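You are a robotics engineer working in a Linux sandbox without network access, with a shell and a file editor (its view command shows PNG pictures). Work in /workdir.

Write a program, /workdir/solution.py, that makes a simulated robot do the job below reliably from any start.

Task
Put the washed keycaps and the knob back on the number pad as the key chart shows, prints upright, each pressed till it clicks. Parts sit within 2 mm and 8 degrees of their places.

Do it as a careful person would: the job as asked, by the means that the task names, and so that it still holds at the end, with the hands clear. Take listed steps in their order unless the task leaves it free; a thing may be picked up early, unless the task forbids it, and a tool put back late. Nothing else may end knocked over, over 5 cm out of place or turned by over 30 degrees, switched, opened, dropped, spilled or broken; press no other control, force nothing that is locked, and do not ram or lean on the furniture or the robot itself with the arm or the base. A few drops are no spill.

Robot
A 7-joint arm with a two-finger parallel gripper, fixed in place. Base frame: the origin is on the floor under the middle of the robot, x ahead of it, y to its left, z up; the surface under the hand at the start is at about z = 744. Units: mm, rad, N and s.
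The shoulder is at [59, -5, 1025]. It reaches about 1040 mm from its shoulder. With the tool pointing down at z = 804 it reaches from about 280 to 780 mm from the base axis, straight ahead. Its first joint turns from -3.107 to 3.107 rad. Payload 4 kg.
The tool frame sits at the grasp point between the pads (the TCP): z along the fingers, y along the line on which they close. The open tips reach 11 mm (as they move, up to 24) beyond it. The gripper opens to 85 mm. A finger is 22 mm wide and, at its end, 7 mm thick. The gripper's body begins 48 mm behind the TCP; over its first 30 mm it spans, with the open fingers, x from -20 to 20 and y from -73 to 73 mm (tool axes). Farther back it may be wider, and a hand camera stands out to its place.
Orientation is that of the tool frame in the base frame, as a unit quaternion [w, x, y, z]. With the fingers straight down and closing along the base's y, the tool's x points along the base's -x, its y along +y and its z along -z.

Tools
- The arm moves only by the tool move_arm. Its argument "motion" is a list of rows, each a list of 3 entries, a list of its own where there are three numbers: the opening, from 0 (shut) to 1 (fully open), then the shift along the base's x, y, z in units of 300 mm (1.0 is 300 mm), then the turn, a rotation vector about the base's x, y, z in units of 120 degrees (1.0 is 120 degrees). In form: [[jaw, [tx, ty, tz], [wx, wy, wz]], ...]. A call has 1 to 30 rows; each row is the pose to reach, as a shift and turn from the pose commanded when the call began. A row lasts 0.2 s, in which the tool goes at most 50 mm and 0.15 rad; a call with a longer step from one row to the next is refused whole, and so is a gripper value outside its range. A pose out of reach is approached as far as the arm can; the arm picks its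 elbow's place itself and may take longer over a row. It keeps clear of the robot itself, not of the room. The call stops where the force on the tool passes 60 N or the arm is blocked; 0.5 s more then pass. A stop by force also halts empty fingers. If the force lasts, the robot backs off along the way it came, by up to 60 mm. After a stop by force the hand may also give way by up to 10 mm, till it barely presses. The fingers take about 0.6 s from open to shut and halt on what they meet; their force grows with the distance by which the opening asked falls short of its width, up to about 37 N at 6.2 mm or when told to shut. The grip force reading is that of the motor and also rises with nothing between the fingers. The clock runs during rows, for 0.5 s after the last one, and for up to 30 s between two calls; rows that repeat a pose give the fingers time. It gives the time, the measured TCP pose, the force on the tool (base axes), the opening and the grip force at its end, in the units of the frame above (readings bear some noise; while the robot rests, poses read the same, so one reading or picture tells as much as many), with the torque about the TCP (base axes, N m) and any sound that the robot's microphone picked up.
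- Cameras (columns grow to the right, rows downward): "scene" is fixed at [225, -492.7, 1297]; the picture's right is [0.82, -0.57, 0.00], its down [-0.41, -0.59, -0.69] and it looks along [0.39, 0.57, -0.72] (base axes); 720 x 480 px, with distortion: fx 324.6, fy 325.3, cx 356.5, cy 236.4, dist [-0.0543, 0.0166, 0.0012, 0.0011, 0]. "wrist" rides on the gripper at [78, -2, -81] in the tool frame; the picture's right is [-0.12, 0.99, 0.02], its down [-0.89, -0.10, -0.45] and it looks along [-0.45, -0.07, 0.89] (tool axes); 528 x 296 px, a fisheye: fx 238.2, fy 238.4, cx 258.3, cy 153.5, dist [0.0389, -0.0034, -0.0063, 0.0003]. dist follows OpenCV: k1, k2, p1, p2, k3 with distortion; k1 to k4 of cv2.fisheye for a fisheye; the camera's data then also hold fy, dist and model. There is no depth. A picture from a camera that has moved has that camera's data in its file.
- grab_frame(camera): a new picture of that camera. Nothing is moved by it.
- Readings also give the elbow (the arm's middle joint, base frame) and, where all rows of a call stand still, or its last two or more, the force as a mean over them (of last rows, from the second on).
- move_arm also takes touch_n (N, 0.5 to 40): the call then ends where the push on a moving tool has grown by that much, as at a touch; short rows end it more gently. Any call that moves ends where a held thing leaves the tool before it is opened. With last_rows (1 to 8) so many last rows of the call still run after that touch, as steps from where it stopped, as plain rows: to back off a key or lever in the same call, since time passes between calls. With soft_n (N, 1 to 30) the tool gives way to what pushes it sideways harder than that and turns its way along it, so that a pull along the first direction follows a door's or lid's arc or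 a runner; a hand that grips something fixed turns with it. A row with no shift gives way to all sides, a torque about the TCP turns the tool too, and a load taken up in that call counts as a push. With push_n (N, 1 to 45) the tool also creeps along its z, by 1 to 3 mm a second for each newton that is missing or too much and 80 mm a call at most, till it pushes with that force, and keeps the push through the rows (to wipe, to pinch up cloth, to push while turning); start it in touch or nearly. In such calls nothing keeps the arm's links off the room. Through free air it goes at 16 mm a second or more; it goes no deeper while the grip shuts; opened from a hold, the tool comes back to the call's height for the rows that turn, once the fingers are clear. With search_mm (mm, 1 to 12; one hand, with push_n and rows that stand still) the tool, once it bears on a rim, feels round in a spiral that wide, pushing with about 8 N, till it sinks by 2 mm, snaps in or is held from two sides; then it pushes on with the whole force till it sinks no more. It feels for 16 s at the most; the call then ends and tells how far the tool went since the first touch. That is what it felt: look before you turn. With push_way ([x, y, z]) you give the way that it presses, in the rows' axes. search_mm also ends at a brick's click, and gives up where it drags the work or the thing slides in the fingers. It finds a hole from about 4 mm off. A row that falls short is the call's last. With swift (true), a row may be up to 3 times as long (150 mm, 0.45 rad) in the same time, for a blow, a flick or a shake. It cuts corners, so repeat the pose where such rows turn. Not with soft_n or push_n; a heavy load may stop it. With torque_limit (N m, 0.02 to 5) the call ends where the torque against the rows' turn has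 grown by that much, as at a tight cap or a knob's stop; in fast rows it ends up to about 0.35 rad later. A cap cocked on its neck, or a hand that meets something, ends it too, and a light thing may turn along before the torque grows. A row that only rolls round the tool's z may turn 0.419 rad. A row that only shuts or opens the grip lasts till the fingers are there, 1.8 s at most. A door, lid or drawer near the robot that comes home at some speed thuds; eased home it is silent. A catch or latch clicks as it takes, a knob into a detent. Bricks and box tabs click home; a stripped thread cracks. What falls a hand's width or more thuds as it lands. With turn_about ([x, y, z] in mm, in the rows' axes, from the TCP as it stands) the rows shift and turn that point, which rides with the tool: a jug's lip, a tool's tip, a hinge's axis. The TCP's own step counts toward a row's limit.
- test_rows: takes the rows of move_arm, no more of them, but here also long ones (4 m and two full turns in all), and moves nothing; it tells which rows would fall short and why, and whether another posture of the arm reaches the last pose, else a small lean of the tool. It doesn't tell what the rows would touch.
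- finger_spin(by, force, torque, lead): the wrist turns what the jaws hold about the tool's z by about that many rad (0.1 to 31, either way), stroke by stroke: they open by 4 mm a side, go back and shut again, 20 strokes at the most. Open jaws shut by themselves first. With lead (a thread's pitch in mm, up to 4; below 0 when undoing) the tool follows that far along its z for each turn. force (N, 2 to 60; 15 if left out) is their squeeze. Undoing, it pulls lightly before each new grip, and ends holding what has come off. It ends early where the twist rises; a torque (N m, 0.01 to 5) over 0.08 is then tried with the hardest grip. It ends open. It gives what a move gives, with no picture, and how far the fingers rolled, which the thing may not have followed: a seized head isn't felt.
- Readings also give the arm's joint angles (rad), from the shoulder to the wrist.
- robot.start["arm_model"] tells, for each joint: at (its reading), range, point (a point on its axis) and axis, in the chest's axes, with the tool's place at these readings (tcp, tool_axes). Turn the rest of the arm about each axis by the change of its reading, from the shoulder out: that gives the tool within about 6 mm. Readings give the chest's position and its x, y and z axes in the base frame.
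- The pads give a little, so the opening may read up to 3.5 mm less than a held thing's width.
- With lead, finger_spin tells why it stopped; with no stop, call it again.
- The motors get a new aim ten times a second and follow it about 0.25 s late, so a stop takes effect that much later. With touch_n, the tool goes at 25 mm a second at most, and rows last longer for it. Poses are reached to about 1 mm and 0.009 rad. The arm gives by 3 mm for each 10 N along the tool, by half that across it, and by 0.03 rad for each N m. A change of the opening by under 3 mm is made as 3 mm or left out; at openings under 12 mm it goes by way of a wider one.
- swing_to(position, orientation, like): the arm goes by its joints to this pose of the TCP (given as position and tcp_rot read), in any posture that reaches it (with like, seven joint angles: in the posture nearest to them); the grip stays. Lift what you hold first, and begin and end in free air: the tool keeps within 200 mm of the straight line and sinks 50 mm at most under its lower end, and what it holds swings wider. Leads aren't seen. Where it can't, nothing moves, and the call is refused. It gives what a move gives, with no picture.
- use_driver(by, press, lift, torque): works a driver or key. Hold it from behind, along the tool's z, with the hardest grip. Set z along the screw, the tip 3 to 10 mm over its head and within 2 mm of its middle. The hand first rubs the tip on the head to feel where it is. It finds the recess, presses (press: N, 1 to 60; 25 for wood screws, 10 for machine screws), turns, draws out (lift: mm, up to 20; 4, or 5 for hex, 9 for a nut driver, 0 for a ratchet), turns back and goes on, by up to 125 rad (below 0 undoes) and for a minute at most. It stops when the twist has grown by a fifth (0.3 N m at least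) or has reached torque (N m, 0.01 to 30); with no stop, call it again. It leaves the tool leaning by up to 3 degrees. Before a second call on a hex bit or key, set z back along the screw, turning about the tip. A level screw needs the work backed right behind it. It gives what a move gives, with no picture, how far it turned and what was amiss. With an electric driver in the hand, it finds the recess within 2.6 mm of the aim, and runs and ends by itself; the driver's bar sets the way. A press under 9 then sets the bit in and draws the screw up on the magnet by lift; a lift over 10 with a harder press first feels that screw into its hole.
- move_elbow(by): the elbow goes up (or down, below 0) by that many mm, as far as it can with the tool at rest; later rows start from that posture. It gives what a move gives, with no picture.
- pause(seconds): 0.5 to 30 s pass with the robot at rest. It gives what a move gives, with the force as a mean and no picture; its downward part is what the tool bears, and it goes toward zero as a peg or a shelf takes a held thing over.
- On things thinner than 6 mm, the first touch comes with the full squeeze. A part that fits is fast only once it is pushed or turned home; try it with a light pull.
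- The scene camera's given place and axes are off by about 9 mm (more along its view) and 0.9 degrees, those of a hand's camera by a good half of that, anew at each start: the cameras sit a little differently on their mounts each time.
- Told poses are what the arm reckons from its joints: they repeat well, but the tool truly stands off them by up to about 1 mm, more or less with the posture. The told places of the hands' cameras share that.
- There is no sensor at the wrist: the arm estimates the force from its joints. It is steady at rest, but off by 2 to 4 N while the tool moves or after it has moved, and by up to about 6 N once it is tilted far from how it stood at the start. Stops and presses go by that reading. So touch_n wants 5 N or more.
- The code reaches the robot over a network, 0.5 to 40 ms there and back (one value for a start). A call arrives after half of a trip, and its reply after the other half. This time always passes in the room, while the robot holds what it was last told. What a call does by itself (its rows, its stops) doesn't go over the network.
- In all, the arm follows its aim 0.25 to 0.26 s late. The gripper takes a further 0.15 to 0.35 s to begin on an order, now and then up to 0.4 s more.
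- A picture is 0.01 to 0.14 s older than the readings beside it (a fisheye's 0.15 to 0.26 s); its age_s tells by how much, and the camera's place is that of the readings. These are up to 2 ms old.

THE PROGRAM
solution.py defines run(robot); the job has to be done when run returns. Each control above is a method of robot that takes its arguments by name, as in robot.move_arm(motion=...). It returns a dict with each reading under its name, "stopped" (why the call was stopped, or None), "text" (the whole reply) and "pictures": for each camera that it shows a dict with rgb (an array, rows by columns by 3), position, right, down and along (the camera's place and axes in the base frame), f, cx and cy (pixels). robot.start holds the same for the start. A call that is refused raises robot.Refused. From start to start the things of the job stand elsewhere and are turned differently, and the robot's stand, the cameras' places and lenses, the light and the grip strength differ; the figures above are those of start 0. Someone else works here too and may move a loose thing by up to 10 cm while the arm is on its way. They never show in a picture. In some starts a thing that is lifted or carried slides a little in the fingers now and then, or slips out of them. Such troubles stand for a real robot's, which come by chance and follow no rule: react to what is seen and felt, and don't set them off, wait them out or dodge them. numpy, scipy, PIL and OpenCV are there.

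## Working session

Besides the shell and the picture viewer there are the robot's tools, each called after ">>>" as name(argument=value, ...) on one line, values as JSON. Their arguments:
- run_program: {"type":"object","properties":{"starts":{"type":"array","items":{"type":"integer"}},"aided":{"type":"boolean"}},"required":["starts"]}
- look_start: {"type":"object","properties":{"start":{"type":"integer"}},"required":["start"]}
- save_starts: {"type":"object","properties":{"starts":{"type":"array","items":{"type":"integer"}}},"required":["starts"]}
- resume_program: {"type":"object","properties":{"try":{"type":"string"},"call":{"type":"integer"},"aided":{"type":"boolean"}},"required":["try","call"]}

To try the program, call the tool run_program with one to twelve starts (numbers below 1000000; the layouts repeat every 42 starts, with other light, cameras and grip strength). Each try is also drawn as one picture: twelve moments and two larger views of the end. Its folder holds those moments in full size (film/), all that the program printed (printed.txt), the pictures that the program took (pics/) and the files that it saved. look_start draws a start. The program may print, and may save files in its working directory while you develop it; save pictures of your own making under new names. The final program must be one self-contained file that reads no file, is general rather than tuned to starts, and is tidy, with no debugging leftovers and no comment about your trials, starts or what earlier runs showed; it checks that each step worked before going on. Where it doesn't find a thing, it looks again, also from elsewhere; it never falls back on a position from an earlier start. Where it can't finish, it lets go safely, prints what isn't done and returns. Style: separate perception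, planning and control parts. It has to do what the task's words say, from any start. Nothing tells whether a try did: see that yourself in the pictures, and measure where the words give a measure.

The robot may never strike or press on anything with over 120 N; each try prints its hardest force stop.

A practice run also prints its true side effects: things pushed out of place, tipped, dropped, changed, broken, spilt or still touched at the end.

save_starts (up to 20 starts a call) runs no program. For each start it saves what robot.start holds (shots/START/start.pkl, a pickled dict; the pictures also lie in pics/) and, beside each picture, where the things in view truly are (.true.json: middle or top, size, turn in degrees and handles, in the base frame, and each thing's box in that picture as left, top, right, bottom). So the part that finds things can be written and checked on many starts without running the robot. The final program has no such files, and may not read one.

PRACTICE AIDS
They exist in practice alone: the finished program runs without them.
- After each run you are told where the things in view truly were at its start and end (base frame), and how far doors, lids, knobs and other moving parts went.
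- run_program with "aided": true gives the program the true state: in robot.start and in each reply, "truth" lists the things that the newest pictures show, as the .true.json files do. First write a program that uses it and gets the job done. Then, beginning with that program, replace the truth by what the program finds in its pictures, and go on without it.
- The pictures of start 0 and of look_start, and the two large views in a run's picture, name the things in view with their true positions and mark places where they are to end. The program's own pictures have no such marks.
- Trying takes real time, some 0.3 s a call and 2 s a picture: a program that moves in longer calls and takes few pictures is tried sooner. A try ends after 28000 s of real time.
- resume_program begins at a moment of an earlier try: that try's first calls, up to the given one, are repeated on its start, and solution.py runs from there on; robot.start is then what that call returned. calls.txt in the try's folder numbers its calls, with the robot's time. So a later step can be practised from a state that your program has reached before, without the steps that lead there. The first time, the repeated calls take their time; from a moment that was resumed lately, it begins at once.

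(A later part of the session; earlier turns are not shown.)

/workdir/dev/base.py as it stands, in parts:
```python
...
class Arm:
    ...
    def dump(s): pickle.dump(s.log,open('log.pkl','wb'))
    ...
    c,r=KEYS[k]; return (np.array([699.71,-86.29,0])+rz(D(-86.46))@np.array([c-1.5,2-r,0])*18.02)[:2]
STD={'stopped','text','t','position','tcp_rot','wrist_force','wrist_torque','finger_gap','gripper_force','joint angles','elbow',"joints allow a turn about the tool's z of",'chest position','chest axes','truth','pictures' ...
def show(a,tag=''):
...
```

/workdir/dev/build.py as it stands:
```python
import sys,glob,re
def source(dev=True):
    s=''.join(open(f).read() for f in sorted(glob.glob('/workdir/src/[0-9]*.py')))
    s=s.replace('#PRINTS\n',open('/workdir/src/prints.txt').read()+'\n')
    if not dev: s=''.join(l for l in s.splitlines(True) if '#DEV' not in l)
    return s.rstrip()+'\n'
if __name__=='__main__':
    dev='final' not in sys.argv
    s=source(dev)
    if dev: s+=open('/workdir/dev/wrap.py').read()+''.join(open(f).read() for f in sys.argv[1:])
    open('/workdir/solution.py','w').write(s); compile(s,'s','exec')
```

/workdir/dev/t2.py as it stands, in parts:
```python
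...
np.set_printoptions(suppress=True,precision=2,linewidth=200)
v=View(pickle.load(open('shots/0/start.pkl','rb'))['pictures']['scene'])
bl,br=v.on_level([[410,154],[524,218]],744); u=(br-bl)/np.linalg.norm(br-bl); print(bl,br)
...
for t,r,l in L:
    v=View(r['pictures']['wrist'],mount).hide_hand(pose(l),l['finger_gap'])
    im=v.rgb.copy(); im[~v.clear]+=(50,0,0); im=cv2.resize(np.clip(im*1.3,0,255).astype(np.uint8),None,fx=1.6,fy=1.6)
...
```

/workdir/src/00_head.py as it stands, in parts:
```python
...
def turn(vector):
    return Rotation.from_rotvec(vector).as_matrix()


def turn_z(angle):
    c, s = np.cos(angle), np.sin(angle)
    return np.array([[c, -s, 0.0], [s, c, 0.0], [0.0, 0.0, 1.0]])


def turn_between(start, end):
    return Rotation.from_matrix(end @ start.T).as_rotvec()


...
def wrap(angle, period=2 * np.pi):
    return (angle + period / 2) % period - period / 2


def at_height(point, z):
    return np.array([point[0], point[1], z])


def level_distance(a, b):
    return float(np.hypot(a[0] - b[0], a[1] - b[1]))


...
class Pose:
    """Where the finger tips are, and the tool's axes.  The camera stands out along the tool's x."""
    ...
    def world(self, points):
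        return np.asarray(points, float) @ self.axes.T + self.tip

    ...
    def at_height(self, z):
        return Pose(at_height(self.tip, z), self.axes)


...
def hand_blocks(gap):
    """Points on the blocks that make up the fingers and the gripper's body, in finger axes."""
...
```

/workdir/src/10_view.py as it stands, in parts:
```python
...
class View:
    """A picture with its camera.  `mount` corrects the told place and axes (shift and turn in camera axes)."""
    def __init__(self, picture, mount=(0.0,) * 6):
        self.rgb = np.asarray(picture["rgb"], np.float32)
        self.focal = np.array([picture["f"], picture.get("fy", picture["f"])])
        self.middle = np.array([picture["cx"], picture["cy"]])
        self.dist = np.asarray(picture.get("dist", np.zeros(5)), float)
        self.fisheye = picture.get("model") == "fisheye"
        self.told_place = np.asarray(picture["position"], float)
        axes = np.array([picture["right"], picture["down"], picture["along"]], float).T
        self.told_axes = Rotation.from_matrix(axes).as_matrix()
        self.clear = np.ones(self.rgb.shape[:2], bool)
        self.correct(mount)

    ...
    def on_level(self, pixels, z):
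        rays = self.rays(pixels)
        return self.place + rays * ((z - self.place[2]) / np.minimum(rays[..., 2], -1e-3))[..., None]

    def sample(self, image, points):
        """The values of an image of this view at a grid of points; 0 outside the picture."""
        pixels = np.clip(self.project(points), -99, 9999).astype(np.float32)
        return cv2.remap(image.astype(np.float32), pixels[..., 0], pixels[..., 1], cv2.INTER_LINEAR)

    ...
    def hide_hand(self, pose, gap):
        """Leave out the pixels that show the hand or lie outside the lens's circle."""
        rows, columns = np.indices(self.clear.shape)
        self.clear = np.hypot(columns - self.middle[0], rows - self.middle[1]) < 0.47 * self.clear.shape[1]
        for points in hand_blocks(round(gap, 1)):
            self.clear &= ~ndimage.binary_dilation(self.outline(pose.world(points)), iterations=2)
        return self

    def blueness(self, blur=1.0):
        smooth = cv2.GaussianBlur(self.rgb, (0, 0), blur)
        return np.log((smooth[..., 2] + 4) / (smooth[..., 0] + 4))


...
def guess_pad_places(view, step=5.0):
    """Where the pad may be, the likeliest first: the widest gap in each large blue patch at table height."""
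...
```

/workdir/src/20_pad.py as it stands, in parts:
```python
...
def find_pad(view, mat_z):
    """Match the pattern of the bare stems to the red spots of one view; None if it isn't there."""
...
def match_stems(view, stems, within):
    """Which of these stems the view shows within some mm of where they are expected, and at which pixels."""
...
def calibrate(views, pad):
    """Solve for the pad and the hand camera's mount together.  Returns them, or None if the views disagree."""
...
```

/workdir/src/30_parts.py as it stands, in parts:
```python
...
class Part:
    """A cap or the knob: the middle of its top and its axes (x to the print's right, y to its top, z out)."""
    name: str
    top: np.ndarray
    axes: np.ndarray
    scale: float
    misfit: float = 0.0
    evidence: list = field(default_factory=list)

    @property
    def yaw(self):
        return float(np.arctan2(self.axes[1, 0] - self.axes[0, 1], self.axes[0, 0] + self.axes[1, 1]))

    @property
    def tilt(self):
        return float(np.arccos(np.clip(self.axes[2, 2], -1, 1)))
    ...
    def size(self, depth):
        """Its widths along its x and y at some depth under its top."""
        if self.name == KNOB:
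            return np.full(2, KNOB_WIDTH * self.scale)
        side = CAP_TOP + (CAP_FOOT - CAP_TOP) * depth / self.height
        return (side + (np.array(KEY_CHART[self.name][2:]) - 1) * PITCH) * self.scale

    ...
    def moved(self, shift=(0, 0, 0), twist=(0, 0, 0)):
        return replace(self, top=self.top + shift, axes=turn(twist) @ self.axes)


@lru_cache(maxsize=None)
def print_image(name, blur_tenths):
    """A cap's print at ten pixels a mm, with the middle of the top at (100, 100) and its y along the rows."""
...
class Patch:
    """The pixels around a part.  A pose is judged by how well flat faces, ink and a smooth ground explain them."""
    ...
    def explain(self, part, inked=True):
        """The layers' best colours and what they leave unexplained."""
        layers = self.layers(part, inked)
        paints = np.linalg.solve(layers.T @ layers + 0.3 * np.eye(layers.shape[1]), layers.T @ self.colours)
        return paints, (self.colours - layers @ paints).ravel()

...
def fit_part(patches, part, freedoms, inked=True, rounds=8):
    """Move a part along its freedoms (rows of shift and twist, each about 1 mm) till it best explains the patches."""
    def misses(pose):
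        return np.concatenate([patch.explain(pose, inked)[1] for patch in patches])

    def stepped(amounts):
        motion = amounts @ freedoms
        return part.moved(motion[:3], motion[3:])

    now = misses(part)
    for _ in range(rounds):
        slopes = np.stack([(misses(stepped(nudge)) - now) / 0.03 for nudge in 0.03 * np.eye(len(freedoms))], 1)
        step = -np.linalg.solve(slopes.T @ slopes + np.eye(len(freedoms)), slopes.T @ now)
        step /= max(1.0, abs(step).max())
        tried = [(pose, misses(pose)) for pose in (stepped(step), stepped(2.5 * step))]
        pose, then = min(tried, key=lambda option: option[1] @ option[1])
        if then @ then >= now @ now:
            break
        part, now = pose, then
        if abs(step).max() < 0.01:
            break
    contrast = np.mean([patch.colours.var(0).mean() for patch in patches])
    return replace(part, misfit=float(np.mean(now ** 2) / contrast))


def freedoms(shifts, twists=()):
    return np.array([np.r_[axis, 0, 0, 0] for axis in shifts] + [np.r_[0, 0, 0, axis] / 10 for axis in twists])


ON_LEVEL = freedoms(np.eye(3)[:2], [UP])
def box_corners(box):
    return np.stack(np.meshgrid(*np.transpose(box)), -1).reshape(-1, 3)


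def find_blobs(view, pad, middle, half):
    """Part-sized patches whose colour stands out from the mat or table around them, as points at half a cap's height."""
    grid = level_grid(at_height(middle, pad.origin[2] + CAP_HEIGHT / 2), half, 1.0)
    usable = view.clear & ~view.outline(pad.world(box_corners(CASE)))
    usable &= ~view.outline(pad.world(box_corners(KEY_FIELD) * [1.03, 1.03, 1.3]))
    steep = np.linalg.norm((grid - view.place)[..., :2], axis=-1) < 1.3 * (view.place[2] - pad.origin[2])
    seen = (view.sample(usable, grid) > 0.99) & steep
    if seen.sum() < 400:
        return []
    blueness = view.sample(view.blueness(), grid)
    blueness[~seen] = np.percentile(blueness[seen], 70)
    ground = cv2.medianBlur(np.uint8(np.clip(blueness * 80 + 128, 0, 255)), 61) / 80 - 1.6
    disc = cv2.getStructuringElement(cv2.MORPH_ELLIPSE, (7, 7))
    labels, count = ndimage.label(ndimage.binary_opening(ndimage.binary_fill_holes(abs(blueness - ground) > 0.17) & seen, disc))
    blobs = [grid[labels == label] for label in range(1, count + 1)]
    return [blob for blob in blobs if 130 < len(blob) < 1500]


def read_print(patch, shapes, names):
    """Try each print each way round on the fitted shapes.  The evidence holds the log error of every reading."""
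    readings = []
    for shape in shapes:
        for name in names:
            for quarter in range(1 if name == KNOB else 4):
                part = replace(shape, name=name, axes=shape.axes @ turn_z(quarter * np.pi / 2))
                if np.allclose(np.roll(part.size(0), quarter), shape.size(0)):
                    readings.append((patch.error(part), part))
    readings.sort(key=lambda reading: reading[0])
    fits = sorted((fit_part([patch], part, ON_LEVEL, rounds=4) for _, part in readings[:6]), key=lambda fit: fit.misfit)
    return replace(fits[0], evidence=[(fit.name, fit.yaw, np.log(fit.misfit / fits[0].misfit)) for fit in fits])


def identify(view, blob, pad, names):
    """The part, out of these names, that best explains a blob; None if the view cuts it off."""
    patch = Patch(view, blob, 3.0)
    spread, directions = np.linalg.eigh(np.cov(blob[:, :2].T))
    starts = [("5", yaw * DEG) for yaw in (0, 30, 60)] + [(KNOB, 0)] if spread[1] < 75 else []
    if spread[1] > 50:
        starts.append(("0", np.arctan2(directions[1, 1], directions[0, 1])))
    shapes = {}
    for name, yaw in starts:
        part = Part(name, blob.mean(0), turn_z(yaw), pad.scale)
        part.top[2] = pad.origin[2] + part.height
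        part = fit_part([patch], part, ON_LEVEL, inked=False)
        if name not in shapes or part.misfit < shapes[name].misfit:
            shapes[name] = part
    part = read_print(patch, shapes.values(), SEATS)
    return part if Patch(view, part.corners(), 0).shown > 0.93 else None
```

View /workdir/out/a.png

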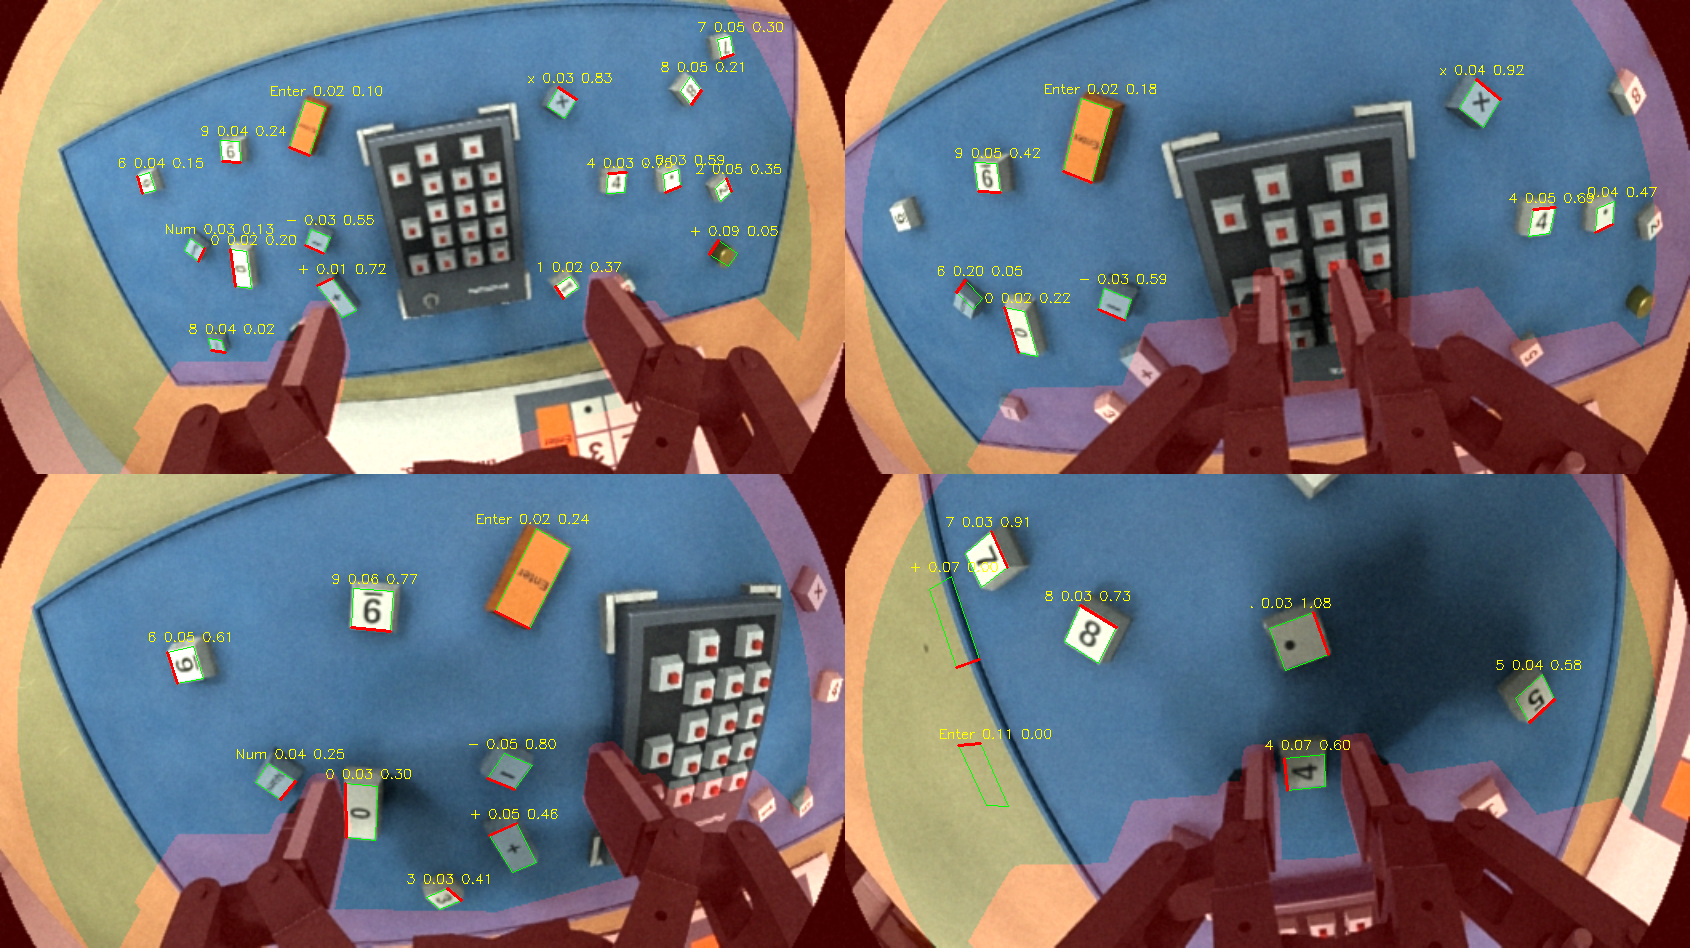

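```bash
cd /workdir && python3 - <<'E'
s=open('src/30_parts.py').read()
s=s.replace('''    blueness[~seen] = np.percentile(blueness[seen], 70)
''','''    blueness[~seen] = (np.indices(seen.shape).sum(0) % 2 * 18 - 9)[~seen]  # extremes that cancel in a median
''')
a=s.index('def identify')
s=s[:a]+'''def identify(view, blob, pad):
    """The part that best explains a blob; None if the view cuts it off."""
    patch = Patch(view, blob, 3.0)
    spread, directions = np.linalg.eigh(np.cov(blob[:, :2].T))
    golden = np.median(view.sample(view.blueness(), blob[None])) < -0.7
    starts = [] if spread[1] > 75 else [(KNOB, 0)] if golden else [("5", yaw * DEG) for yaw in (0, 30, 60)]
    if spread[1] > (75 if golden else 50):
        starts.append(("0", np.arctan2(directions[1, 1], directions[0, 1])))
    shapes = {}
    for name, yaw in starts:
        part = Part(name, blob.mean(0), turn_z(yaw), pad.scale)
        part.top[2] = pad.origin[2] + part.height
        part = fit_part([patch], part, ON_LEVEL, inked=False)
        if name not in shapes or part.misfit < shapes[name].misfit:
            shapes[name] = part
    part = read_print(patch, shapes.values())
    return part if Patch(view, part.corners(), 0).shown > 0.93 else None


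def track_part(views, part, moves, margin):
    """Fit a part whose pose is roughly known; None if the views hardly show it."""
    for _ in range(2):
        patches = [Patch(view, part.corners(), margin) for view in views]
        if min(patch.shown for patch in patches) < 0.4:
            return None
        part = fit_part(patches, part, moves)
    return part


'''
s=s.replace('def read_print(patch, shapes, names):','def read_print(patch, shapes):').replace('        for name in names:\n','        for name in [KNOB] if shape.name == KNOB else KEY_CHART:\n')
s=s.replace('''    return replace(part, misfit=float(np.mean(now ** 2) / contrast))''','''    blank = np.concatenate([patch.explain(part, inked=False)[1] for patch in patches])
    return replace(part, misfit=float(np.mean(now ** 2) / contrast), ink=float(np.log(blank @ blank / (now @ now))))''')
s=s.replace('''    misfit: float = 0.0
''','''    misfit: float = 0.0  # the share of its pixels' variance that the model leaves unexplained
    ink: float = 0.0  # log of the factor by which the print lowers that share
''')
s=s.replace('''@lru_cache(maxsize=None)
def print_image''','''def home_pose(pad, name, proud=0.0):
    """A part as it sits when it has clicked home, or that many mm over it."""
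    top = pad.world([*SEATS[name], KNOB_HOME_Z if name == KNOB else CAP_HOME_Z])
    return Part(name, top + proud * UP, pad.axes, pad.scale)


@lru_cache(maxsize=None)
def print_image''')
open('src/30_parts.py','w').write(s)
E
cat > src/40_plan.py <<'E'
# ======================================================================================================
# Planning
# ======================================================================================================

ORDER = ["Num", "/", "x", "-", "4", "5", "6", "0", ".", "+", "Enter", "7", "8", "9", "1", "2", "3", KNOB]
TRAVEL_HEIGHT = 50.0  # of the finger tips over the mat
ROLL_LIMIT = 160 * DEG
SPARE_GAP = 10.0
CAMERA_BOX = ((55.0, -28.0, -140.0), (112.0, 28.0, -85.0))
WRIST_BOX = ((-65.0, -50.0, -330.0), (90.0, 50.0, -130.0))


@dataclass
class Grip:
    """A hold on a part: where the camera stands about the part's z, the lean about the closing line, the depth."""
    side: float
    pitch: float
    depth: float

    def pose(self, part):
        axes = part.axes @ turn_z(self.side) @ turn([0, -self.pitch, 0]) @ FINGERS_DOWN
        return Pose(part.top - self.depth * part.axes[:, 2], axes)

    def width(self, part):
        return part.size(self.depth + 6 * abs(np.tan(self.pitch)))[1 - round(self.side / (np.pi / 2)) % 2]


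class ArmModel:
    """What the arm reaches, and how it gives under a load."""
    JOINT_STIFFNESS = 9e5  # N mm per rad
    TOOL_GIVE = 0.3  # mm per N

    def __init__(self, start):
        model, chest, chest_axes = start["arm_model"], np.array(start["chest position"]), np.array(start["chest axes"])
        self.angles = np.array(model["at"])
        self.points = np.array(model["point"]) @ chest_axes + chest
        self.axes = np.array(model["axis"]) @ chest_axes
        self.shoulder = at_height(self.points[0], self.points[1, 2])
        self.span = np.linalg.norm(np.diff(self.points[1::2], axis=0), axis=1).sum()
        self.hand = np.linalg.norm(np.array(model["tcp"]) @ chest_axes + chest - self.points[5]) + TIP_REACH

    def wrist(self, pose):
        return pose.tip - self.hand * pose.axes[:, 2]

    def bearing(self, point):
        return float(np.arctan2(point[1] - self.shoulder[1], point[0] - self.shoulder[0]))

    def roll(self, pose):
        """About the last joint's angle with the elbow up: 0 with the camera on the far side."""
        return wrap(pose.heading - self.bearing(self.wrist(pose)))

    def reaches(self, pose):
        return np.linalg.norm(self.wrist(pose) - self.shoulder) < self.span - 6 and abs(self.roll(pose)) < ROLL_LIMIT

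    def give(self, angles, tip, force):
        """The shift and twist by which the aim has to lead the finger tips for them to push with this force."""
        rotation, offset = np.eye(3), np.zeros(3)
        shift, twist = self.TOOL_GIVE * force * [0.5, 0.5, 1], np.zeros(3)
        for point, axis, change in zip(self.points, self.axes, np.array(angles) - self.angles):
            point, axis = rotation @ point + offset, rotation @ axis
            lever = np.cross(axis, tip - point)
            bend = lever @ force / self.JOINT_STIFFNESS
            shift, twist = shift + bend * lever, twist + bend * axis
            rotation, offset = turn(axis * change) @ rotation, turn(axis * change) @ (offset - point) + point
        return shift, twist


def box_distance(points, box):
    beyond = np.maximum(np.array(box[0]) - points, points - np.array(box[1]))
    return float((np.linalg.norm(np.maximum(beyond, 0), axis=-1) + np.minimum(beyond.max(-1), 0)).min())


def part_distance(points, part):
    half = part.size(part.height / 2) / 2
    return box_distance((points - part.top) @ part.axes, ((*-half, -part.height), (*half, 0)))


class Planner:
    """Chooses viewpoints, grips and ways.  `pad` is None until it has been found."""

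    def __init__(self, model):
        self.model = model
        self.pad = None

    @property
    def travel_z(self):
        return self.pad.origin[2] + TRAVEL_HEIGHT

    def raised(self, pose):
        return pose.at_height(max(self.travel_z, pose.tip[2]))

    def chart_clearance(self, pose):
        """How far the hand stays in front of the key chart, which leans back from behind the mat."""
        corners = pose.world(np.vstack([box_corners(CAMERA_BOX), box_corners(WRIST_BOX), [[0, 73, -60], [0, -73, -60]]]))
        local = (corners - self.pad.origin) @ self.pad.axes
        return float((MAT_Y[1] + 0.5 * local[:, 2] - local[:, 1]).min())

    def clearance(self, pose, gap, parts):
        """The least distance from the hand to the pad and to these parts."""
        points = pose.world(np.vstack(hand_blocks(round(gap)) + [box_corners(CAMERA_BOX)]))
        points = points[points[:, 2] < max(self.travel_z, pose.tip[2] + 5)]
        near = [part for part in parts if level_distance(part.top, pose.tip) < 150]
        return min([box_distance(self.pad.local(points), box) for box in (CASE, KEY_FIELD)]
                   + [part_distance(points, part) for part in near])

    def possible(self, pose):
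        return self.model.reaches(pose) and self.model.reaches(self.raised(pose)) and self.chart_clearance(pose) > 0

    def line(self, start, end, step=33.0):
        """Poses from one to another; the wrist turns the way that its range allows and keeps off the chart."""
        model = self.model
        swing = model.roll(end) - model.roll(start) + wrap(model.bearing(model.wrist(end)) - model.bearing(model.wrist(start)))
        angle = abs(swing) + np.linalg.norm(end.lean - start.lean)
        count = int(max(np.linalg.norm(end.tip - start.tip) / step, angle / 0.14)) + 1
        poses = []
        for share in np.arange(1, count) / count:
            pose = Pose.of(start.tip + share * (end.tip - start.tip), start.heading + share * swing,
                           start.lean + share * (end.lean - start.lean))
            if self.pad is not None and self.chart_clearance(start) > -3:
                pose = pose.moved(min(self.chart_clearance(pose), 0) * self.pad.axes[:, 1])
            poses.append(pose)
        return poses + [end]

    def route(self, start, end):
        """Up to the travel height, across, and down."""
        over_start, over_end = self.raised(start), self.raised(end)
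        rise = self.line(start, over_start, 15) if over_start.tip[2] > start.tip[2] + 1 else []
        fall = self.line(over_end, end, 12) if over_end.tip[2] > end.tip[2] else []
        return rise + self.line(over_start, over_end) + fall

    def viewpoint(self, target, heading, height=TRAVEL_HEIGHT, lean=0.0, ahead=45.0):
        """A pose near this heading that shows the target ahead of the fingers; None if there is none."""
        outward = np.cross(way(self.model.bearing(target)), UP)
        options = [(swing, extra) for swing in range(-180, 180, 15) for extra in (0, 8, 16, 24, 32)]
        for swing, extra in sorted(options, key=lambda option: abs(option[0]) + 4 * option[1]):
            pose = Pose.of(target, heading + swing * DEG, (lean + extra * DEG) * outward)
            pose = pose.moved(-ahead * pose.axes[:, 0])
            pose = pose.moved((self.pad.origin[2] + height - pose.tip[2]) / pose.axes[2, 2] * pose.axes[:, 2])
            if self.possible(pose):
                return pose
        return None

    def fitting_grip(self, part, others, now):
        """The best grip that serves both to take a part and to set it on its seat, with that seat; or None."""
        seat = home_pose(self.pad, part.name, CLICK_TRAVEL)
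        round_part = part.name == KNOB
        sides = np.arange(0, 360, 30 if round_part else 90) * DEG
        for pitch in np.array([0, 4, 8, 12]) * DEG:
            options = []
            for side in sides:
                grip = Grip(side, pitch, 7.0 if round_part else 4.2 - 8 * pitch)
                take, width = grip.pose(part), grip.width(part)
                room = self.clearance(take, width + SPARE_GAP, others) if self.possible(take) else -1
                for end in [seat.moved(twist=spin * UP) for spin in sides] if round_part else [seat]:
                    put = grip.pose(end)
                    if self.possible(put):
                        rolls = np.array([self.model.roll(pose) for pose in (now, take, put)])
                        crowded = self.clearance(put, width + 6, others) < 1
                        cost = (0.2 * abs(np.diff(rolls)).sum() + 2 * np.maximum(abs(rolls[1:]) - 2.3, 0).sum()
                                + (9 if round_part else 1) * crowded + 0.04 * width + max(6 - room, 0))
                        options.append((cost if room > 2 else np.inf, grip, end))
            if options:
                cost, grip, end = min(options, key=lambda option: option[0])
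                return (grip, end) if np.isfinite(cost) else None
        return None

    def free_spot(self, near, others):
        """A clear, well reachable place on the mat, close to the given one."""
        x, y = np.meshgrid(np.arange(MAT_X[0] + 50, MAT_X[1] - 50, 6), np.arange(MAT_Y[0] + 35, MAT_Y[1] - 60, 6))
        local = np.stack([x.ravel(), y.ravel(), 0 * x.ravel()], 1)
        spots = self.pad.world(local)
        room = np.array([box_distance(point, CASE) - 15 for point in local])
        for part in others:
            room = np.minimum(room, np.linalg.norm((spots - part.top)[:, :2], axis=1) - part.size(0).max() * 0.7)
        stretch = np.linalg.norm((spots - self.model.shoulder)[:, :2], axis=1) - (self.model.span - 60)
        cost = np.linalg.norm((spots - near)[:, :2], axis=1) + 20 * np.maximum(35 - room, 0) + 20 * np.maximum(stretch, 0)
        return spots[cost.argmin()]

    def shifting_grip(self, part, others):
        """Any grip that takes an awkwardly lying part, with a handier place on the mat for it; or None."""
        options = []
        for side in np.arange(0, 360, 30 if part.name == KNOB else 90) * DEG:
            for pitch in np.arange(0, 45, 4) * DEG:
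                for depth in (4.2, 3.0, 2.0):
                    grip = Grip(side, pitch, min(depth, part.height - 1.8 - 11 * np.sin(pitch)))
                    if self.possible(grip.pose(part)):
                        room = self.clearance(grip.pose(part), grip.width(part) + SPARE_GAP, others)
                        options.append((4 * pitch + max(4 - room, 0) - 0.6 * depth + 0.02 * grip.width(part), grip))
        if not options:
            return None
        grip = min(options, key=lambda option: option[0])[1]
        spot = self.free_spot(part.top, others)
        yaw = self.model.bearing(spot) + np.clip(self.model.roll(grip.pose(part)), -1.2, 1.2) - grip.side
        return grip, replace(part, top=spot + part.height * UP, axes=turn_z(yaw))


E
cat > src/50_control.py <<'E'
# ======================================================================================================
# Control
# ======================================================================================================

class GiveUp(Exception):
    """The job can't go on."""


class Arm:
    """Moves the finger tips along poses and keeps track of the pose last commanded."""
    ROWS_A_CALL = 20

    def __init__(self, robot):
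        self.robot = robot
        self.reading = robot.start
        self.aim = self.pose
        self.asked_gap = min(self.gap, FULL_GAP)
        self.mount = np.zeros(6)
        self.clicks = 0

    @property
    def pose(self):
        w, x, y, z = self.reading["tcp_rot"]
        axes = Rotation.from_quat([x, y, z, w]).as_matrix()
        return Pose(np.array(self.reading["position"]) + TIP_REACH * axes[:, 2], axes)

    @property
    def gap(self):
        return self.reading["finger_gap"]

    @property
    def force(self):
        return np.array(self.reading.get("mean force", self.reading["wrist_force"]))

    def follow(self, poses, gap=None, rest=0, free=True):
        """Run through the poses and stand still for some rows.  False if the arm was stopped or fell short."""
        if gap is not None:
            self.asked_gap = float(np.clip(gap, 0, FULL_GAP))
        for first in range(0, len(poses), self.ROWS_A_CALL):
            batch = poses[first:first + self.ROWS_A_CALL]
            if first + self.ROWS_A_CALL >= len(poses):
                batch = batch + batch[-1:] * rest
            rows = [[self.asked_gap / FULL_GAP, ((pose.tcp - self.aim.tcp) / 300).tolist(),
                     (turn_between(self.aim.axes, pose.axes) / (120 * DEG)).tolist()] for pose in batch]
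            self.reading = self.robot.move_arm(motion=rows)
            self.clicks += any(word in str(self.reading.get("heard")) for word in ("snap", "click"))
            if self.reading["stopped"] or "out of reach" in self.reading["text"]:
                log('STOPPED', self.reading["stopped"], [l for l in self.reading["text"].split('\n') if 'reach' in l], self.reading['joint angles']) #DEV
                self.aim = self.pose
                return False
            self.aim = batch[-1]
        miss = self.pose.tip - self.aim.tip
        if free and np.linalg.norm(miss) < 1.5:
            self.aim = self.aim.moved(0.1 * miss, 0.1 * turn_between(self.aim.axes, self.pose.axes))
        if free and np.linalg.norm(miss) >= 1.5: log('MISS', miss, self.force, self.reading['joint angles']) #DEV
        return True

    def set_gap(self, gap):
        self.follow([self.aim], gap, free=False)

    def swing(self, pose, like):
        """Go to a pose by the joints, in the posture nearest to the given angles.  False if that is refused."""
        x, y, z, w = Rotation.from_matrix(pose.axes).as_quat()
        try:
            self.reading = self.robot.swing_to(position=pose.tcp.tolist(), orientation=[w, x, y, z], like=like)
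        except self.robot.Refused as refusal:
            log('REFUSED', refusal) #DEV
            return False
        self.aim = self.pose
        return not self.reading["stopped"]

    def look(self):
        picture = self.robot.grab_frame(camera="wrist")["pictures"]["wrist"]
        return View(picture, self.mount).hide_hand(self.pose, self.gap)


class Job:
    """The whole job, step by step."""
    PRESS_FORCES = (14.0, 22.0, 29.0, 35.0, 41.0, 47.0)
    TRIES_A_PART = 8

    def __init__(self, robot):
        self.robot = robot
        self.arm = Arm(robot)
        self.model = ArmModel(robot.start)
        self.planner = Planner(self.model)
        self.loose = []
        self.seated = []
        self.first_force = 0

    @property
    def pad(self):
        return self.planner.pad

    @property
    def missing(self):
        return [name for name in ORDER if name not in self.seated]

    def obstacles(self):
        return self.loose + [home_pose(self.pad, name) for name in self.seated]

    def travel(self, pose, gap=None, rest=0):
        return self.arm.follow(self.planner.route(self.arm.aim, pose), gap, rest)

    def glide(self, pose, step, gap=None, rest=0, free=True):
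        return self.arm.follow(self.planner.line(self.arm.aim, pose, step), gap, rest, free)

    def look_at(self, target, heading, gap=None, **how):
        pose = self.planner.viewpoint(target, heading, **how)
        if pose is not None:
            self.travel(pose, gap, rest=2)
        return self.arm.look()

    # ---- finding the pad ----

    def pad_searches(self):
        """Places to look for the pad: where the scene camera suggests it, then all round the robot."""
        yield from guess_pad_places(View(self.robot.start["pictures"]["scene"]))[:1]
        yield from guess_pad_places(View(self.robot.grab_frame(camera="scene")["pictures"]["scene"]))[:1]
        for bearing in (0, 30, 60, -30, -60, -90):
            yield from guess_pad_places(self.arm.look())[:1]
            yield at_height(self.model.shoulder + 570 * way(bearing * DEG), ROUGH_TABLE_Z)

    def locate_pad(self):
        roll = np.copysign(np.pi / 2, self.arm.reading["joint angles"][6])
        for place in self.pad_searches():
            bearing = self.model.bearing(place)
            distance = min(level_distance(place, self.model.shoulder), 640)
            above = self.model.shoulder + distance * way(bearing) - 20 * way(bearing + roll)
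            ready = Pose.of(at_height(self.model.shoulder + 450 * way(bearing), ROUGH_TABLE_Z + 230), bearing + roll)
            if not self.arm.swing(ready, [bearing, 0.4, 0.0, 1.5, 0.0, 1.25, roll]):
                self.glide(ready, 33)
            self.glide(Pose.of(at_height(above, ROUGH_TABLE_Z + 120), bearing + roll), 33, FULL_GAP, rest=2)
            view = self.arm.look()
            self.planner.pad = find_pad(view, ROUGH_TABLE_Z)
            log('rough', self.pad, self.arm.reading['joint angles']) #DEV
            if self.pad is not None and self.calibrate_camera(view, roll):
                return
            self.planner.pad = None
        raise GiveUp("the number pad wasn't found")

    def calibrate_camera(self, first_view, roll):
        """Look at the stems from all sides and solve for the pad and the camera's mount."""
        middle = self.pad.world(STEM_Z * UP)
        bearing = self.model.bearing(middle)
        views = [first_view]
        for share, height, lean, ahead in ((1.5, 60, 0, 25), (1, 60, 0, 35), (0.6, 70, 22, 35), (0, 60, 0, 35),
                                           (-0.6, 70, 22, 35), (-1.5, 60, 0, 25), (-1, 60, 0, 35)):
            views.append(self.look_at(middle, bearing + share * roll, height=height, lean=lean * DEG, ahead=ahead))
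        solved = calibrate(views, self.pad)
        log('calib', solved) #DEV
        if solved is not None:
            self.planner.pad, self.arm.mount = solved
        return solved is not None

    def touch_mat(self):
        """Feel the mat's height, which settles how far along the tool the camera sits."""
        spot = self.planner.free_spot(self.pad.world([0, -90, 0]), self.loose)
        pose = Pose.of(spot, self.model.bearing(spot) + np.copysign(np.pi / 2, self.model.roll(self.arm.aim)))
        self.travel(pose.moved(8 * UP), gap=0)
        for depth in (4, 7, 10):
            self.glide(pose.moved(-depth * UP), 2.5, rest=2, free=False)
            if self.arm.pose.tip[2] > self.arm.aim.tip[2] + 1.5:
                error = self.arm.pose.tip[2] - spot[2]
                log('touch', error, self.arm.force) #DEV
                self.glide(self.planner.raised(pose), 15)
                return error
        raise GiveUp("the mat isn't at the height at which it was seen")

    def level_by_touch(self):
        error = self.touch_mat()
        start = self.robot.start
        w, x, y, z = start["tcp_rot"]
        along_tool = Rotation.from_quat([x, y, z, w]).as_matrix()[:, 2] @ View(start["pictures"]["wrist"]).axes
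        self.arm.mount[:3] -= error * along_tool
        self.pad.origin[2] += error
        self.loose = [part.moved(error * UP) for part in self.loose]

    # ---- finding the parts ----

    def parts_in(self, view, middle, half):
        parts = [identify(view, blob, self.pad) for blob in find_blobs(view, self.pad, middle, half + 40)
                 if level_distance(blob.mean(0), middle) < half]
        return [part for part in parts if part is not None and part.misfit < 0.2 and (part.name == KNOB or part.ink > 0.04)]

    def survey(self, flip=False):
        """Look over the whole mat and list the loose parts."""
        side = np.sign(self.model.roll(self.arm.aim)) * (-1 if flip else 1)
        stations = [-270, -185, -100, 100, 185, 270]
        if self.pad.local(self.arm.aim.tip)[0] > 0:
            stations.reverse()
        sightings = []
        for x in stations:
            view = self.look_at(self.pad.world([x, 0, 0]), self.pad.yaw + (1 + side) * np.pi / 2, FULL_GAP, height=85, ahead=25)
            sightings += [(np.linalg.norm(part.top - view.place), part) for part in self.parts_in(view, view.place, 190)]
        self.loose = []
        for _, part in sorted(sightings, key=lambda sighting: sighting[0]):
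            if all(level_distance(part.top, other.top) > 11 for other in self.loose):
                self.loose.append(part)
        log('survey', len(self.loose), 'lacks', [n for n in self.missing if n not in [p.name for p in self.loose]], ' '.join(f'{p.name}:{p.misfit:.2f}/{p.ink:.2f}' for p in self.loose)) #DEV

    def inspect(self, rough):
        """Look closely at a part, from more sides while its print is in doubt.  None if it is gone."""
        plan = self.planner.fitting_grip(rough, self.obstacles(), self.arm.aim)
        heading = plan[0].pose(rough).heading if plan else self.model.bearing(rough.top)
        view = self.look_at(rough.top, heading, gap=30)
        parts = self.parts_in(view, rough.top, 40)
        note('inspect', rough=rough, pad=self.pad, mount=self.arm.mount) #DEV
        if not parts:
            return None
        part = min(parts, key=lambda part: level_distance(part.top, rough.top))
        log('inspect', rough.name, show(part), 'moved', part.top - rough.top, [(n, round(wrap(y - part.yaw) / DEG), round(float(e), 2)) for n, y, e in part.evidence[1:3]]) #DEV
        return part

    # ---- handling a part ----

    def take(self, part, grip):
        """Grip a part.  Returns it in finger axes, or None with open fingers."""
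        pose, width = grip.pose(part), grip.width(part)
        self.travel(pose, width + SPARE_GAP, rest=2)
        seen = track_part([self.arm.look()], part, ON_LEVEL, 2.5)
        note('take', rough=part, pad=self.pad, mount=self.arm.mount) #DEV
        log('  take', round(grip.side / DEG), round(grip.pitch / DEG), 'roll', round(self.model.roll(pose) / DEG), show(seen), seen and seen.top - part.top, self.arm.reading['joint angles']) #DEV
        if seen is None or level_distance(seen.top, part.top) > 2.5 or self.arm.pose.tip[2] > pose.tip[2] + 1.5:
            return None
        self.arm.set_gap(width - 3.2)
        log('  gap', round(width, 1), self.arm.gap, self.arm.reading['gripper_force']) #DEV
        if not self.holds(width):
            self.arm.set_gap(width + SPARE_GAP)
            return None
        now = self.arm.pose
        return replace(part, top=(seen.top - now.tip) @ now.axes * [1, 0, 1], axes=pose.axes.T @ part.axes)

    def holds(self, width):
        return -2.2 < self.arm.gap - width < 1.2

    def lower(self, held, end, floor=-np.inf):
        """Set the held part down at a pose, or as near as finger tips above a floor allow, and let go of it."""
        axes = end.axes @ held.axes.T
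        pose = Pose(end.top - axes @ held.top, axes)
        pose = pose.at_height(max(pose.tip[2] - 1.0, floor))
        self.glide(pose, 2.5, rest=2, free=False)
        short = self.arm.pose.tip[2] - pose.tip[2]
        log('  lower', self.arm.pose.tip - pose.tip, 'top over', (self.arm.pose.world(held.top) - end.top)[2].round(1), self.arm.force, self.arm.gap) #DEV
        if short > 0.8:
            self.glide(pose.moved(short * UP), 2.5, free=False)
        self.arm.set_gap(self.arm.gap + 5.5)

    def hover(self, held, end, height):
        axes = end.axes @ held.axes.T
        return self.travel(Pose(end.top - axes @ held.top + height * UP, axes), rest=2)

    def shift(self, part):
        """Move a part to a place on the mat where it can be gripped well."""
        plan = self.planner.shifting_grip(part, self.obstacles())
        if plan is None:
            return
        grip, end = plan
        held = self.take(part, grip)
        if held is None:
            self.loose.append(part)
        elif self.hover(held, end, 5) and self.holds(grip.width(part)):
            self.lower(held, end)
            self.loose.append(end)

    def fit(self, part, grip, seat):
        """Take a part, set it on its seat and press it home."""
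        held = self.take(part, grip)
        if held is None:
            self.loose.append(part)
            return
        width = grip.width(part)
        if not (self.hover(held, seat, 13 if part.name == KNOB else 7) and self.holds(width)):
            log('LOST', self.arm.gap) #DEV
            return
        view, now = self.arm.look(), self.arm.pose
        expected = replace(held, top=now.world(held.top), axes=now.axes @ held.axes)
        note('held', rough=expected, pad=self.pad, mount=self.arm.mount, seated=list(self.seated)) #DEV
        seen = track_part([view], expected, freedoms(now.axes.T[:2], now.axes.T[1:]), 1.0)
        stems = self.pad.stems([name for name in self.missing if name != KNOB])
        found, pixels = match_stems(view, stems, 2.5)
        log('  held', show(seen), (seen.top - expected.top) @ now.axes, turn_between(expected.axes, seen.axes) @ now.axes / DEG, 'stems', len(found), len(found) and np.median(view.on_level(pixels, stems[0, 2]) - stems[found], 0)[:2], self.arm.gap, 'roll', round(self.model.roll(now) / DEG)) #DEV
        crowded = self.planner.clearance(grip.pose(seat), width + 6, self.obstacles()) < 1
        clicks = self.arm.clicks
        self.lower(held, seat, self.pad.world(CAP_HOME_Z * UP)[2] + 0.1 if crowded and part.name != KNOB else -np.inf)
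        above = self.arm.aim.at_height(seat.top[2] + 8)
        self.glide(above, 6)
        self.glide(above.moved(-22 * above.axes[:, 0]), 15, gap=0, rest=2)
        seen = track_part([self.arm.look()], seat, ON_LEVEL, 1.0)
        note('set', rough=seat, pad=self.pad, mount=self.arm.mount, seated=list(self.seated)) #DEV
        log('  set', show(seen), (seen.top - seat.top)[:2], round(wrap(seen.yaw - seat.yaw) / DEG, 1)) #DEV
        if self.press(seat, above.axes, clicks):
            self.seated.append(part.name)

    def press(self, seat, axes, clicks):
        """Push straight down on a part with the shut fingers, harder step by step, till it clicks."""
        touch = Pose(seat.top, axes)
        self.arm.follow([touch.moved(6 * UP)] * 2 + self.planner.line(touch.moved(6 * UP), touch.moved(-1.5 * UP), 3), rest=2, free=False)
        z0 = self.arm.pose.tip[2] - seat.top[2] #DEV
        touch = touch.at_height(self.arm.pose.tip[2] - 0.8)
        angles = self.arm.reading["joint angles"]
        for step in range(self.first_force, len(self.PRESS_FORCES)):
            self.glide(touch.moved(*self.model.give(angles, touch.tip, -self.PRESS_FORCES[step] * UP)), 5, rest=2, free=False)
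            if self.arm.clicks > clicks:
                self.first_force = max(step - 1, 0)
                break
        force, drift = self.arm.force, self.arm.pose.tip - seat.top #DEV
        self.glide(touch.moved(-1.5 * UP), 8, rest=1, free=False)
        log('  press', round(z0, 1), self.PRESS_FORCES[step], force, drift, 'after', (self.arm.pose.tip[2] - seat.top[2]).round(1), self.arm.clicks > clicks) #DEV
        self.glide(touch.moved(6 * UP), 8)
        return self.arm.clicks > clicks

    def work(self):
        self.locate_pad()
        self.survey()
        self.level_by_touch()
        tries = dict.fromkeys(ORDER, 0)
        surveys = 0
        while self.missing:
            waiting = [part for part in self.loose if part.name in self.missing and tries[part.name] < self.TRIES_A_PART]
            if not waiting:
                if surveys == 2:
                    break
                surveys += 1
                self.survey(flip=True)
                continue
            rough = min(waiting, key=lambda part: ORDER.index(part.name))
            tries[rough.name] += 1
            self.loose = [part for part in self.loose if part is not rough]
            part = self.inspect(rough)
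            if part is None or part.name in self.seated:
                log('GONE', rough.name) #DEV
                continue
            self.loose = [other for other in self.loose if level_distance(other.top, part.top) > 11]
            plan = self.planner.fitting_grip(part, self.obstacles(), self.arm.aim)
            if plan is None:
                self.shift(part)
            else:
                self.fit(part, *plan)
        view = self.look_at(self.pad.world([0, 10, 30]), self.model.bearing(self.pad.origin) + np.pi / 2, FULL_GAP, height=70, ahead=35)
        note('final', rough=None, pad=self.pad, mount=self.arm.mount, seated=list(self.seated)) #DEV


def run(robot):
    job = Job(robot)
    job.work()
    print("Not done:", job.missing)
E
cat > dev/wrap.py <<'E'


import pickle, copy, time, traceback, dataclasses
np.set_printoptions(suppress=True, precision=1, linewidth=250)
_S = dict(t=0, n=0, pic=None, notes=[], pics=[], truth=None, lines=[])
def _plain(v): return ('DC', type(v).__name__, copy.deepcopy(v.__dict__)) if dataclasses.is_dataclass(v) else copy.deepcopy(v)
def log(*a): _S['lines'].append(' '.join(str(x) for x in (f"[{_S['n']} {_S['t']:.0f}s p{len(_S['pics'])-1}]",) + a))
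def note(tag, **k): _S['notes'].append((tag, len(_S['pics']) - 1, {a: _plain(b) for a, b in k.items()}))
def show(p):
    if p is None: return 'None'
    s = f'{p.name} m{p.misfit:.2f} i{p.ink:.2f}'
    if _S['truth']:
        t = min(_S['truth'], key=lambda t: np.linalg.norm(np.array(t['centre']) - p.middle))
        if np.linalg.norm(np.array(t['centre']) - p.middle) < 9: s += f" T{p.middle - t['centre']} {wrap(p.yaw - t['yaw'] * DEG) / DEG:.0f} {t['tilt']}"
    return s
class _Robot:
    def __init__(s, r): s.r = r; s.start = r.start; s.Refused = r.Refused; s.last = r.start
    def __getattr__(s, name):
        def f(**k):
            r = getattr(s.r, name)(**k); _S['n'] += 1
            if 'position' in r: s.last = r; _S['t'] = r['t']
            if r.get('heard') not in (None, 'snap'): log('HEARD', r['heard'])
            if name == 'grab_frame':
                _S['truth'] = r.get('truth')
                _S['pics'].append((r['pictures'][k['camera']], {a: s.last[a] for a in ('position', 'tcp_rot', 'finger_gap', 'joint angles', 't')}, r.get('truth')))
            return r
        return f
_run = run
def run(robot):
    t0 = time.process_time()
    try: _run(_Robot(robot))
    except Exception: log('CRASH', traceback.format_exc())
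    log('cpu', round(time.process_time() - t0))
    open('log.txt', 'w').write('\n'.join(_S['lines']) + '\n')
    for l in [l for l in _S['lines'] if l.split()[3].isupper()][:6]: print(l[:130] if 'CRASH' not in l else l[-400:])
    pickle.dump((_S['pics'], _S['notes']), open('data.pkl', 'wb'))
E
python3 dev/build.py; df -h /workdir | tail -1
```

```text
/dev/vda        252G  1.6G   80G   2% /
```

>>> run_program(starts=[0], aided=true)

```text
start 0: the program ran to its end; ended at 823 s after 596 calls; force stops 0; side effects: none; picture: runs/009_start0/film.png
truly, at the start (base frame, mm): keycap middle [710.0, -282.0, 755.0], turned -46.0 degrees; keycap middle [804.0, -301.0, 755.0], turned -101.0 degrees; keycap middle [640.0, -13.0, 755.0], turned 55.0 degrees; keycap middle [715.0, -180.0, 755.0], turned -122.0 degrees; long keycap middle [762.0, -177.0, 755.0], turned 113.0 degrees; long keycap middle [638.0, -170.0, 755.0], turned -121.0 degrees; wide keycap middle [730.0, -246.0, 755.0], turned 168.0 degrees; keycap middle [696.0, 75.0, 755.0], turned -76.0 degrees; keycap middle [774.0, -5.0, 755.0], turned -145.0 degrees; keycap middle [706.0, 129.0, 755.0], turned 36.0 degrees; keycap middle [797.0, -214.0, 755.0], turned 28.0 degrees; keycap middle [695.0, 28.0, 755.0], turned 90.0 degrees; keycap middle [784.0, 47.0, 755.0], turned -141.0 degrees; keycap middle [651.0, -306.0, 755.0], turned 180.0 degrees; keycap middle [599.0, 119.0, 755.0], turned -74.0 degrees; keycap middle [632.0, 86.0, 755.0], turned -41.0 degrees
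truly, at the end (base frame, mm): keycap middle [735.0, -56.0, 775.0], turned -86.0 degrees; keycap middle [746.0, -76.0, 773.0], turned -83.0 degrees; keycap middle [743.0, -101.0, 775.0], turned -86.0 degrees; keycap middle [705.0, -147.0, 755.0], turned 43.0 degrees; long keycap middle [731.0, -173.0, 755.0], turned 149.0 degrees; long keycap middle [700.0, -212.0, 755.0], turned 141.0 degrees; wide keycap middle [649.0, -33.0, 758.0], turned -166.0 degrees; keycap middle [665.0, -97.0, 775.0], turned -87.0 degrees; keycap middle [684.0, -67.0, 775.0], turned -88.0 degrees; keycap middle [665.0, -82.0, 772.0], turned -86.0 degrees; keycap middle [707.0, -187.0, 761.0], turned 56.0 degrees; keycap middle [706.0, -63.0, 775.0], turned -90.0 degrees; keycap middle [694.0, -84.0, 775.0], turned -86.0 degrees; keycap middle [696.0, -114.0, 769.0], turned -89.0 degrees; keycap middle [719.0, -60.0, 778.0], turned -88.0 degrees; keycap middle [632.0, 87.0, 755.0], turned -44.0 degrees
Not done: ['/', 'x', '-', '4', '5', '6', '0', '+', 'Enter', '7', '8', '9', '1', '2', '3', 'knob']
[38 57s p16] GONE Num
[40 59s p17] GONE Num
[86 121s p27] STOPPED stopped in row 4: the arm was blocked; the commanded pose is now the measured one [] [-0.059, 1.121, 0.161, 
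[87 125s p27] STOPPED stopped in row 12: the arm was blocked; the commanded pose is now the measured one [] [-0.066, 1.114, 0.145,
[89 126s p27] MISS [ 0.7 -0.3 -2.4] [-1.6  0.2 -1.1] [-0.066, 1.112, 0.143, 0.763, -0.133, 1.267, 1.803]
[92 131s p28] MISS [ 0.4 -0.2 -1.9] [ 0.3  0.6 -0.5] [0.124, 0.92, 0.276, 1.34, -0.274, 0.913, 1.169]
```

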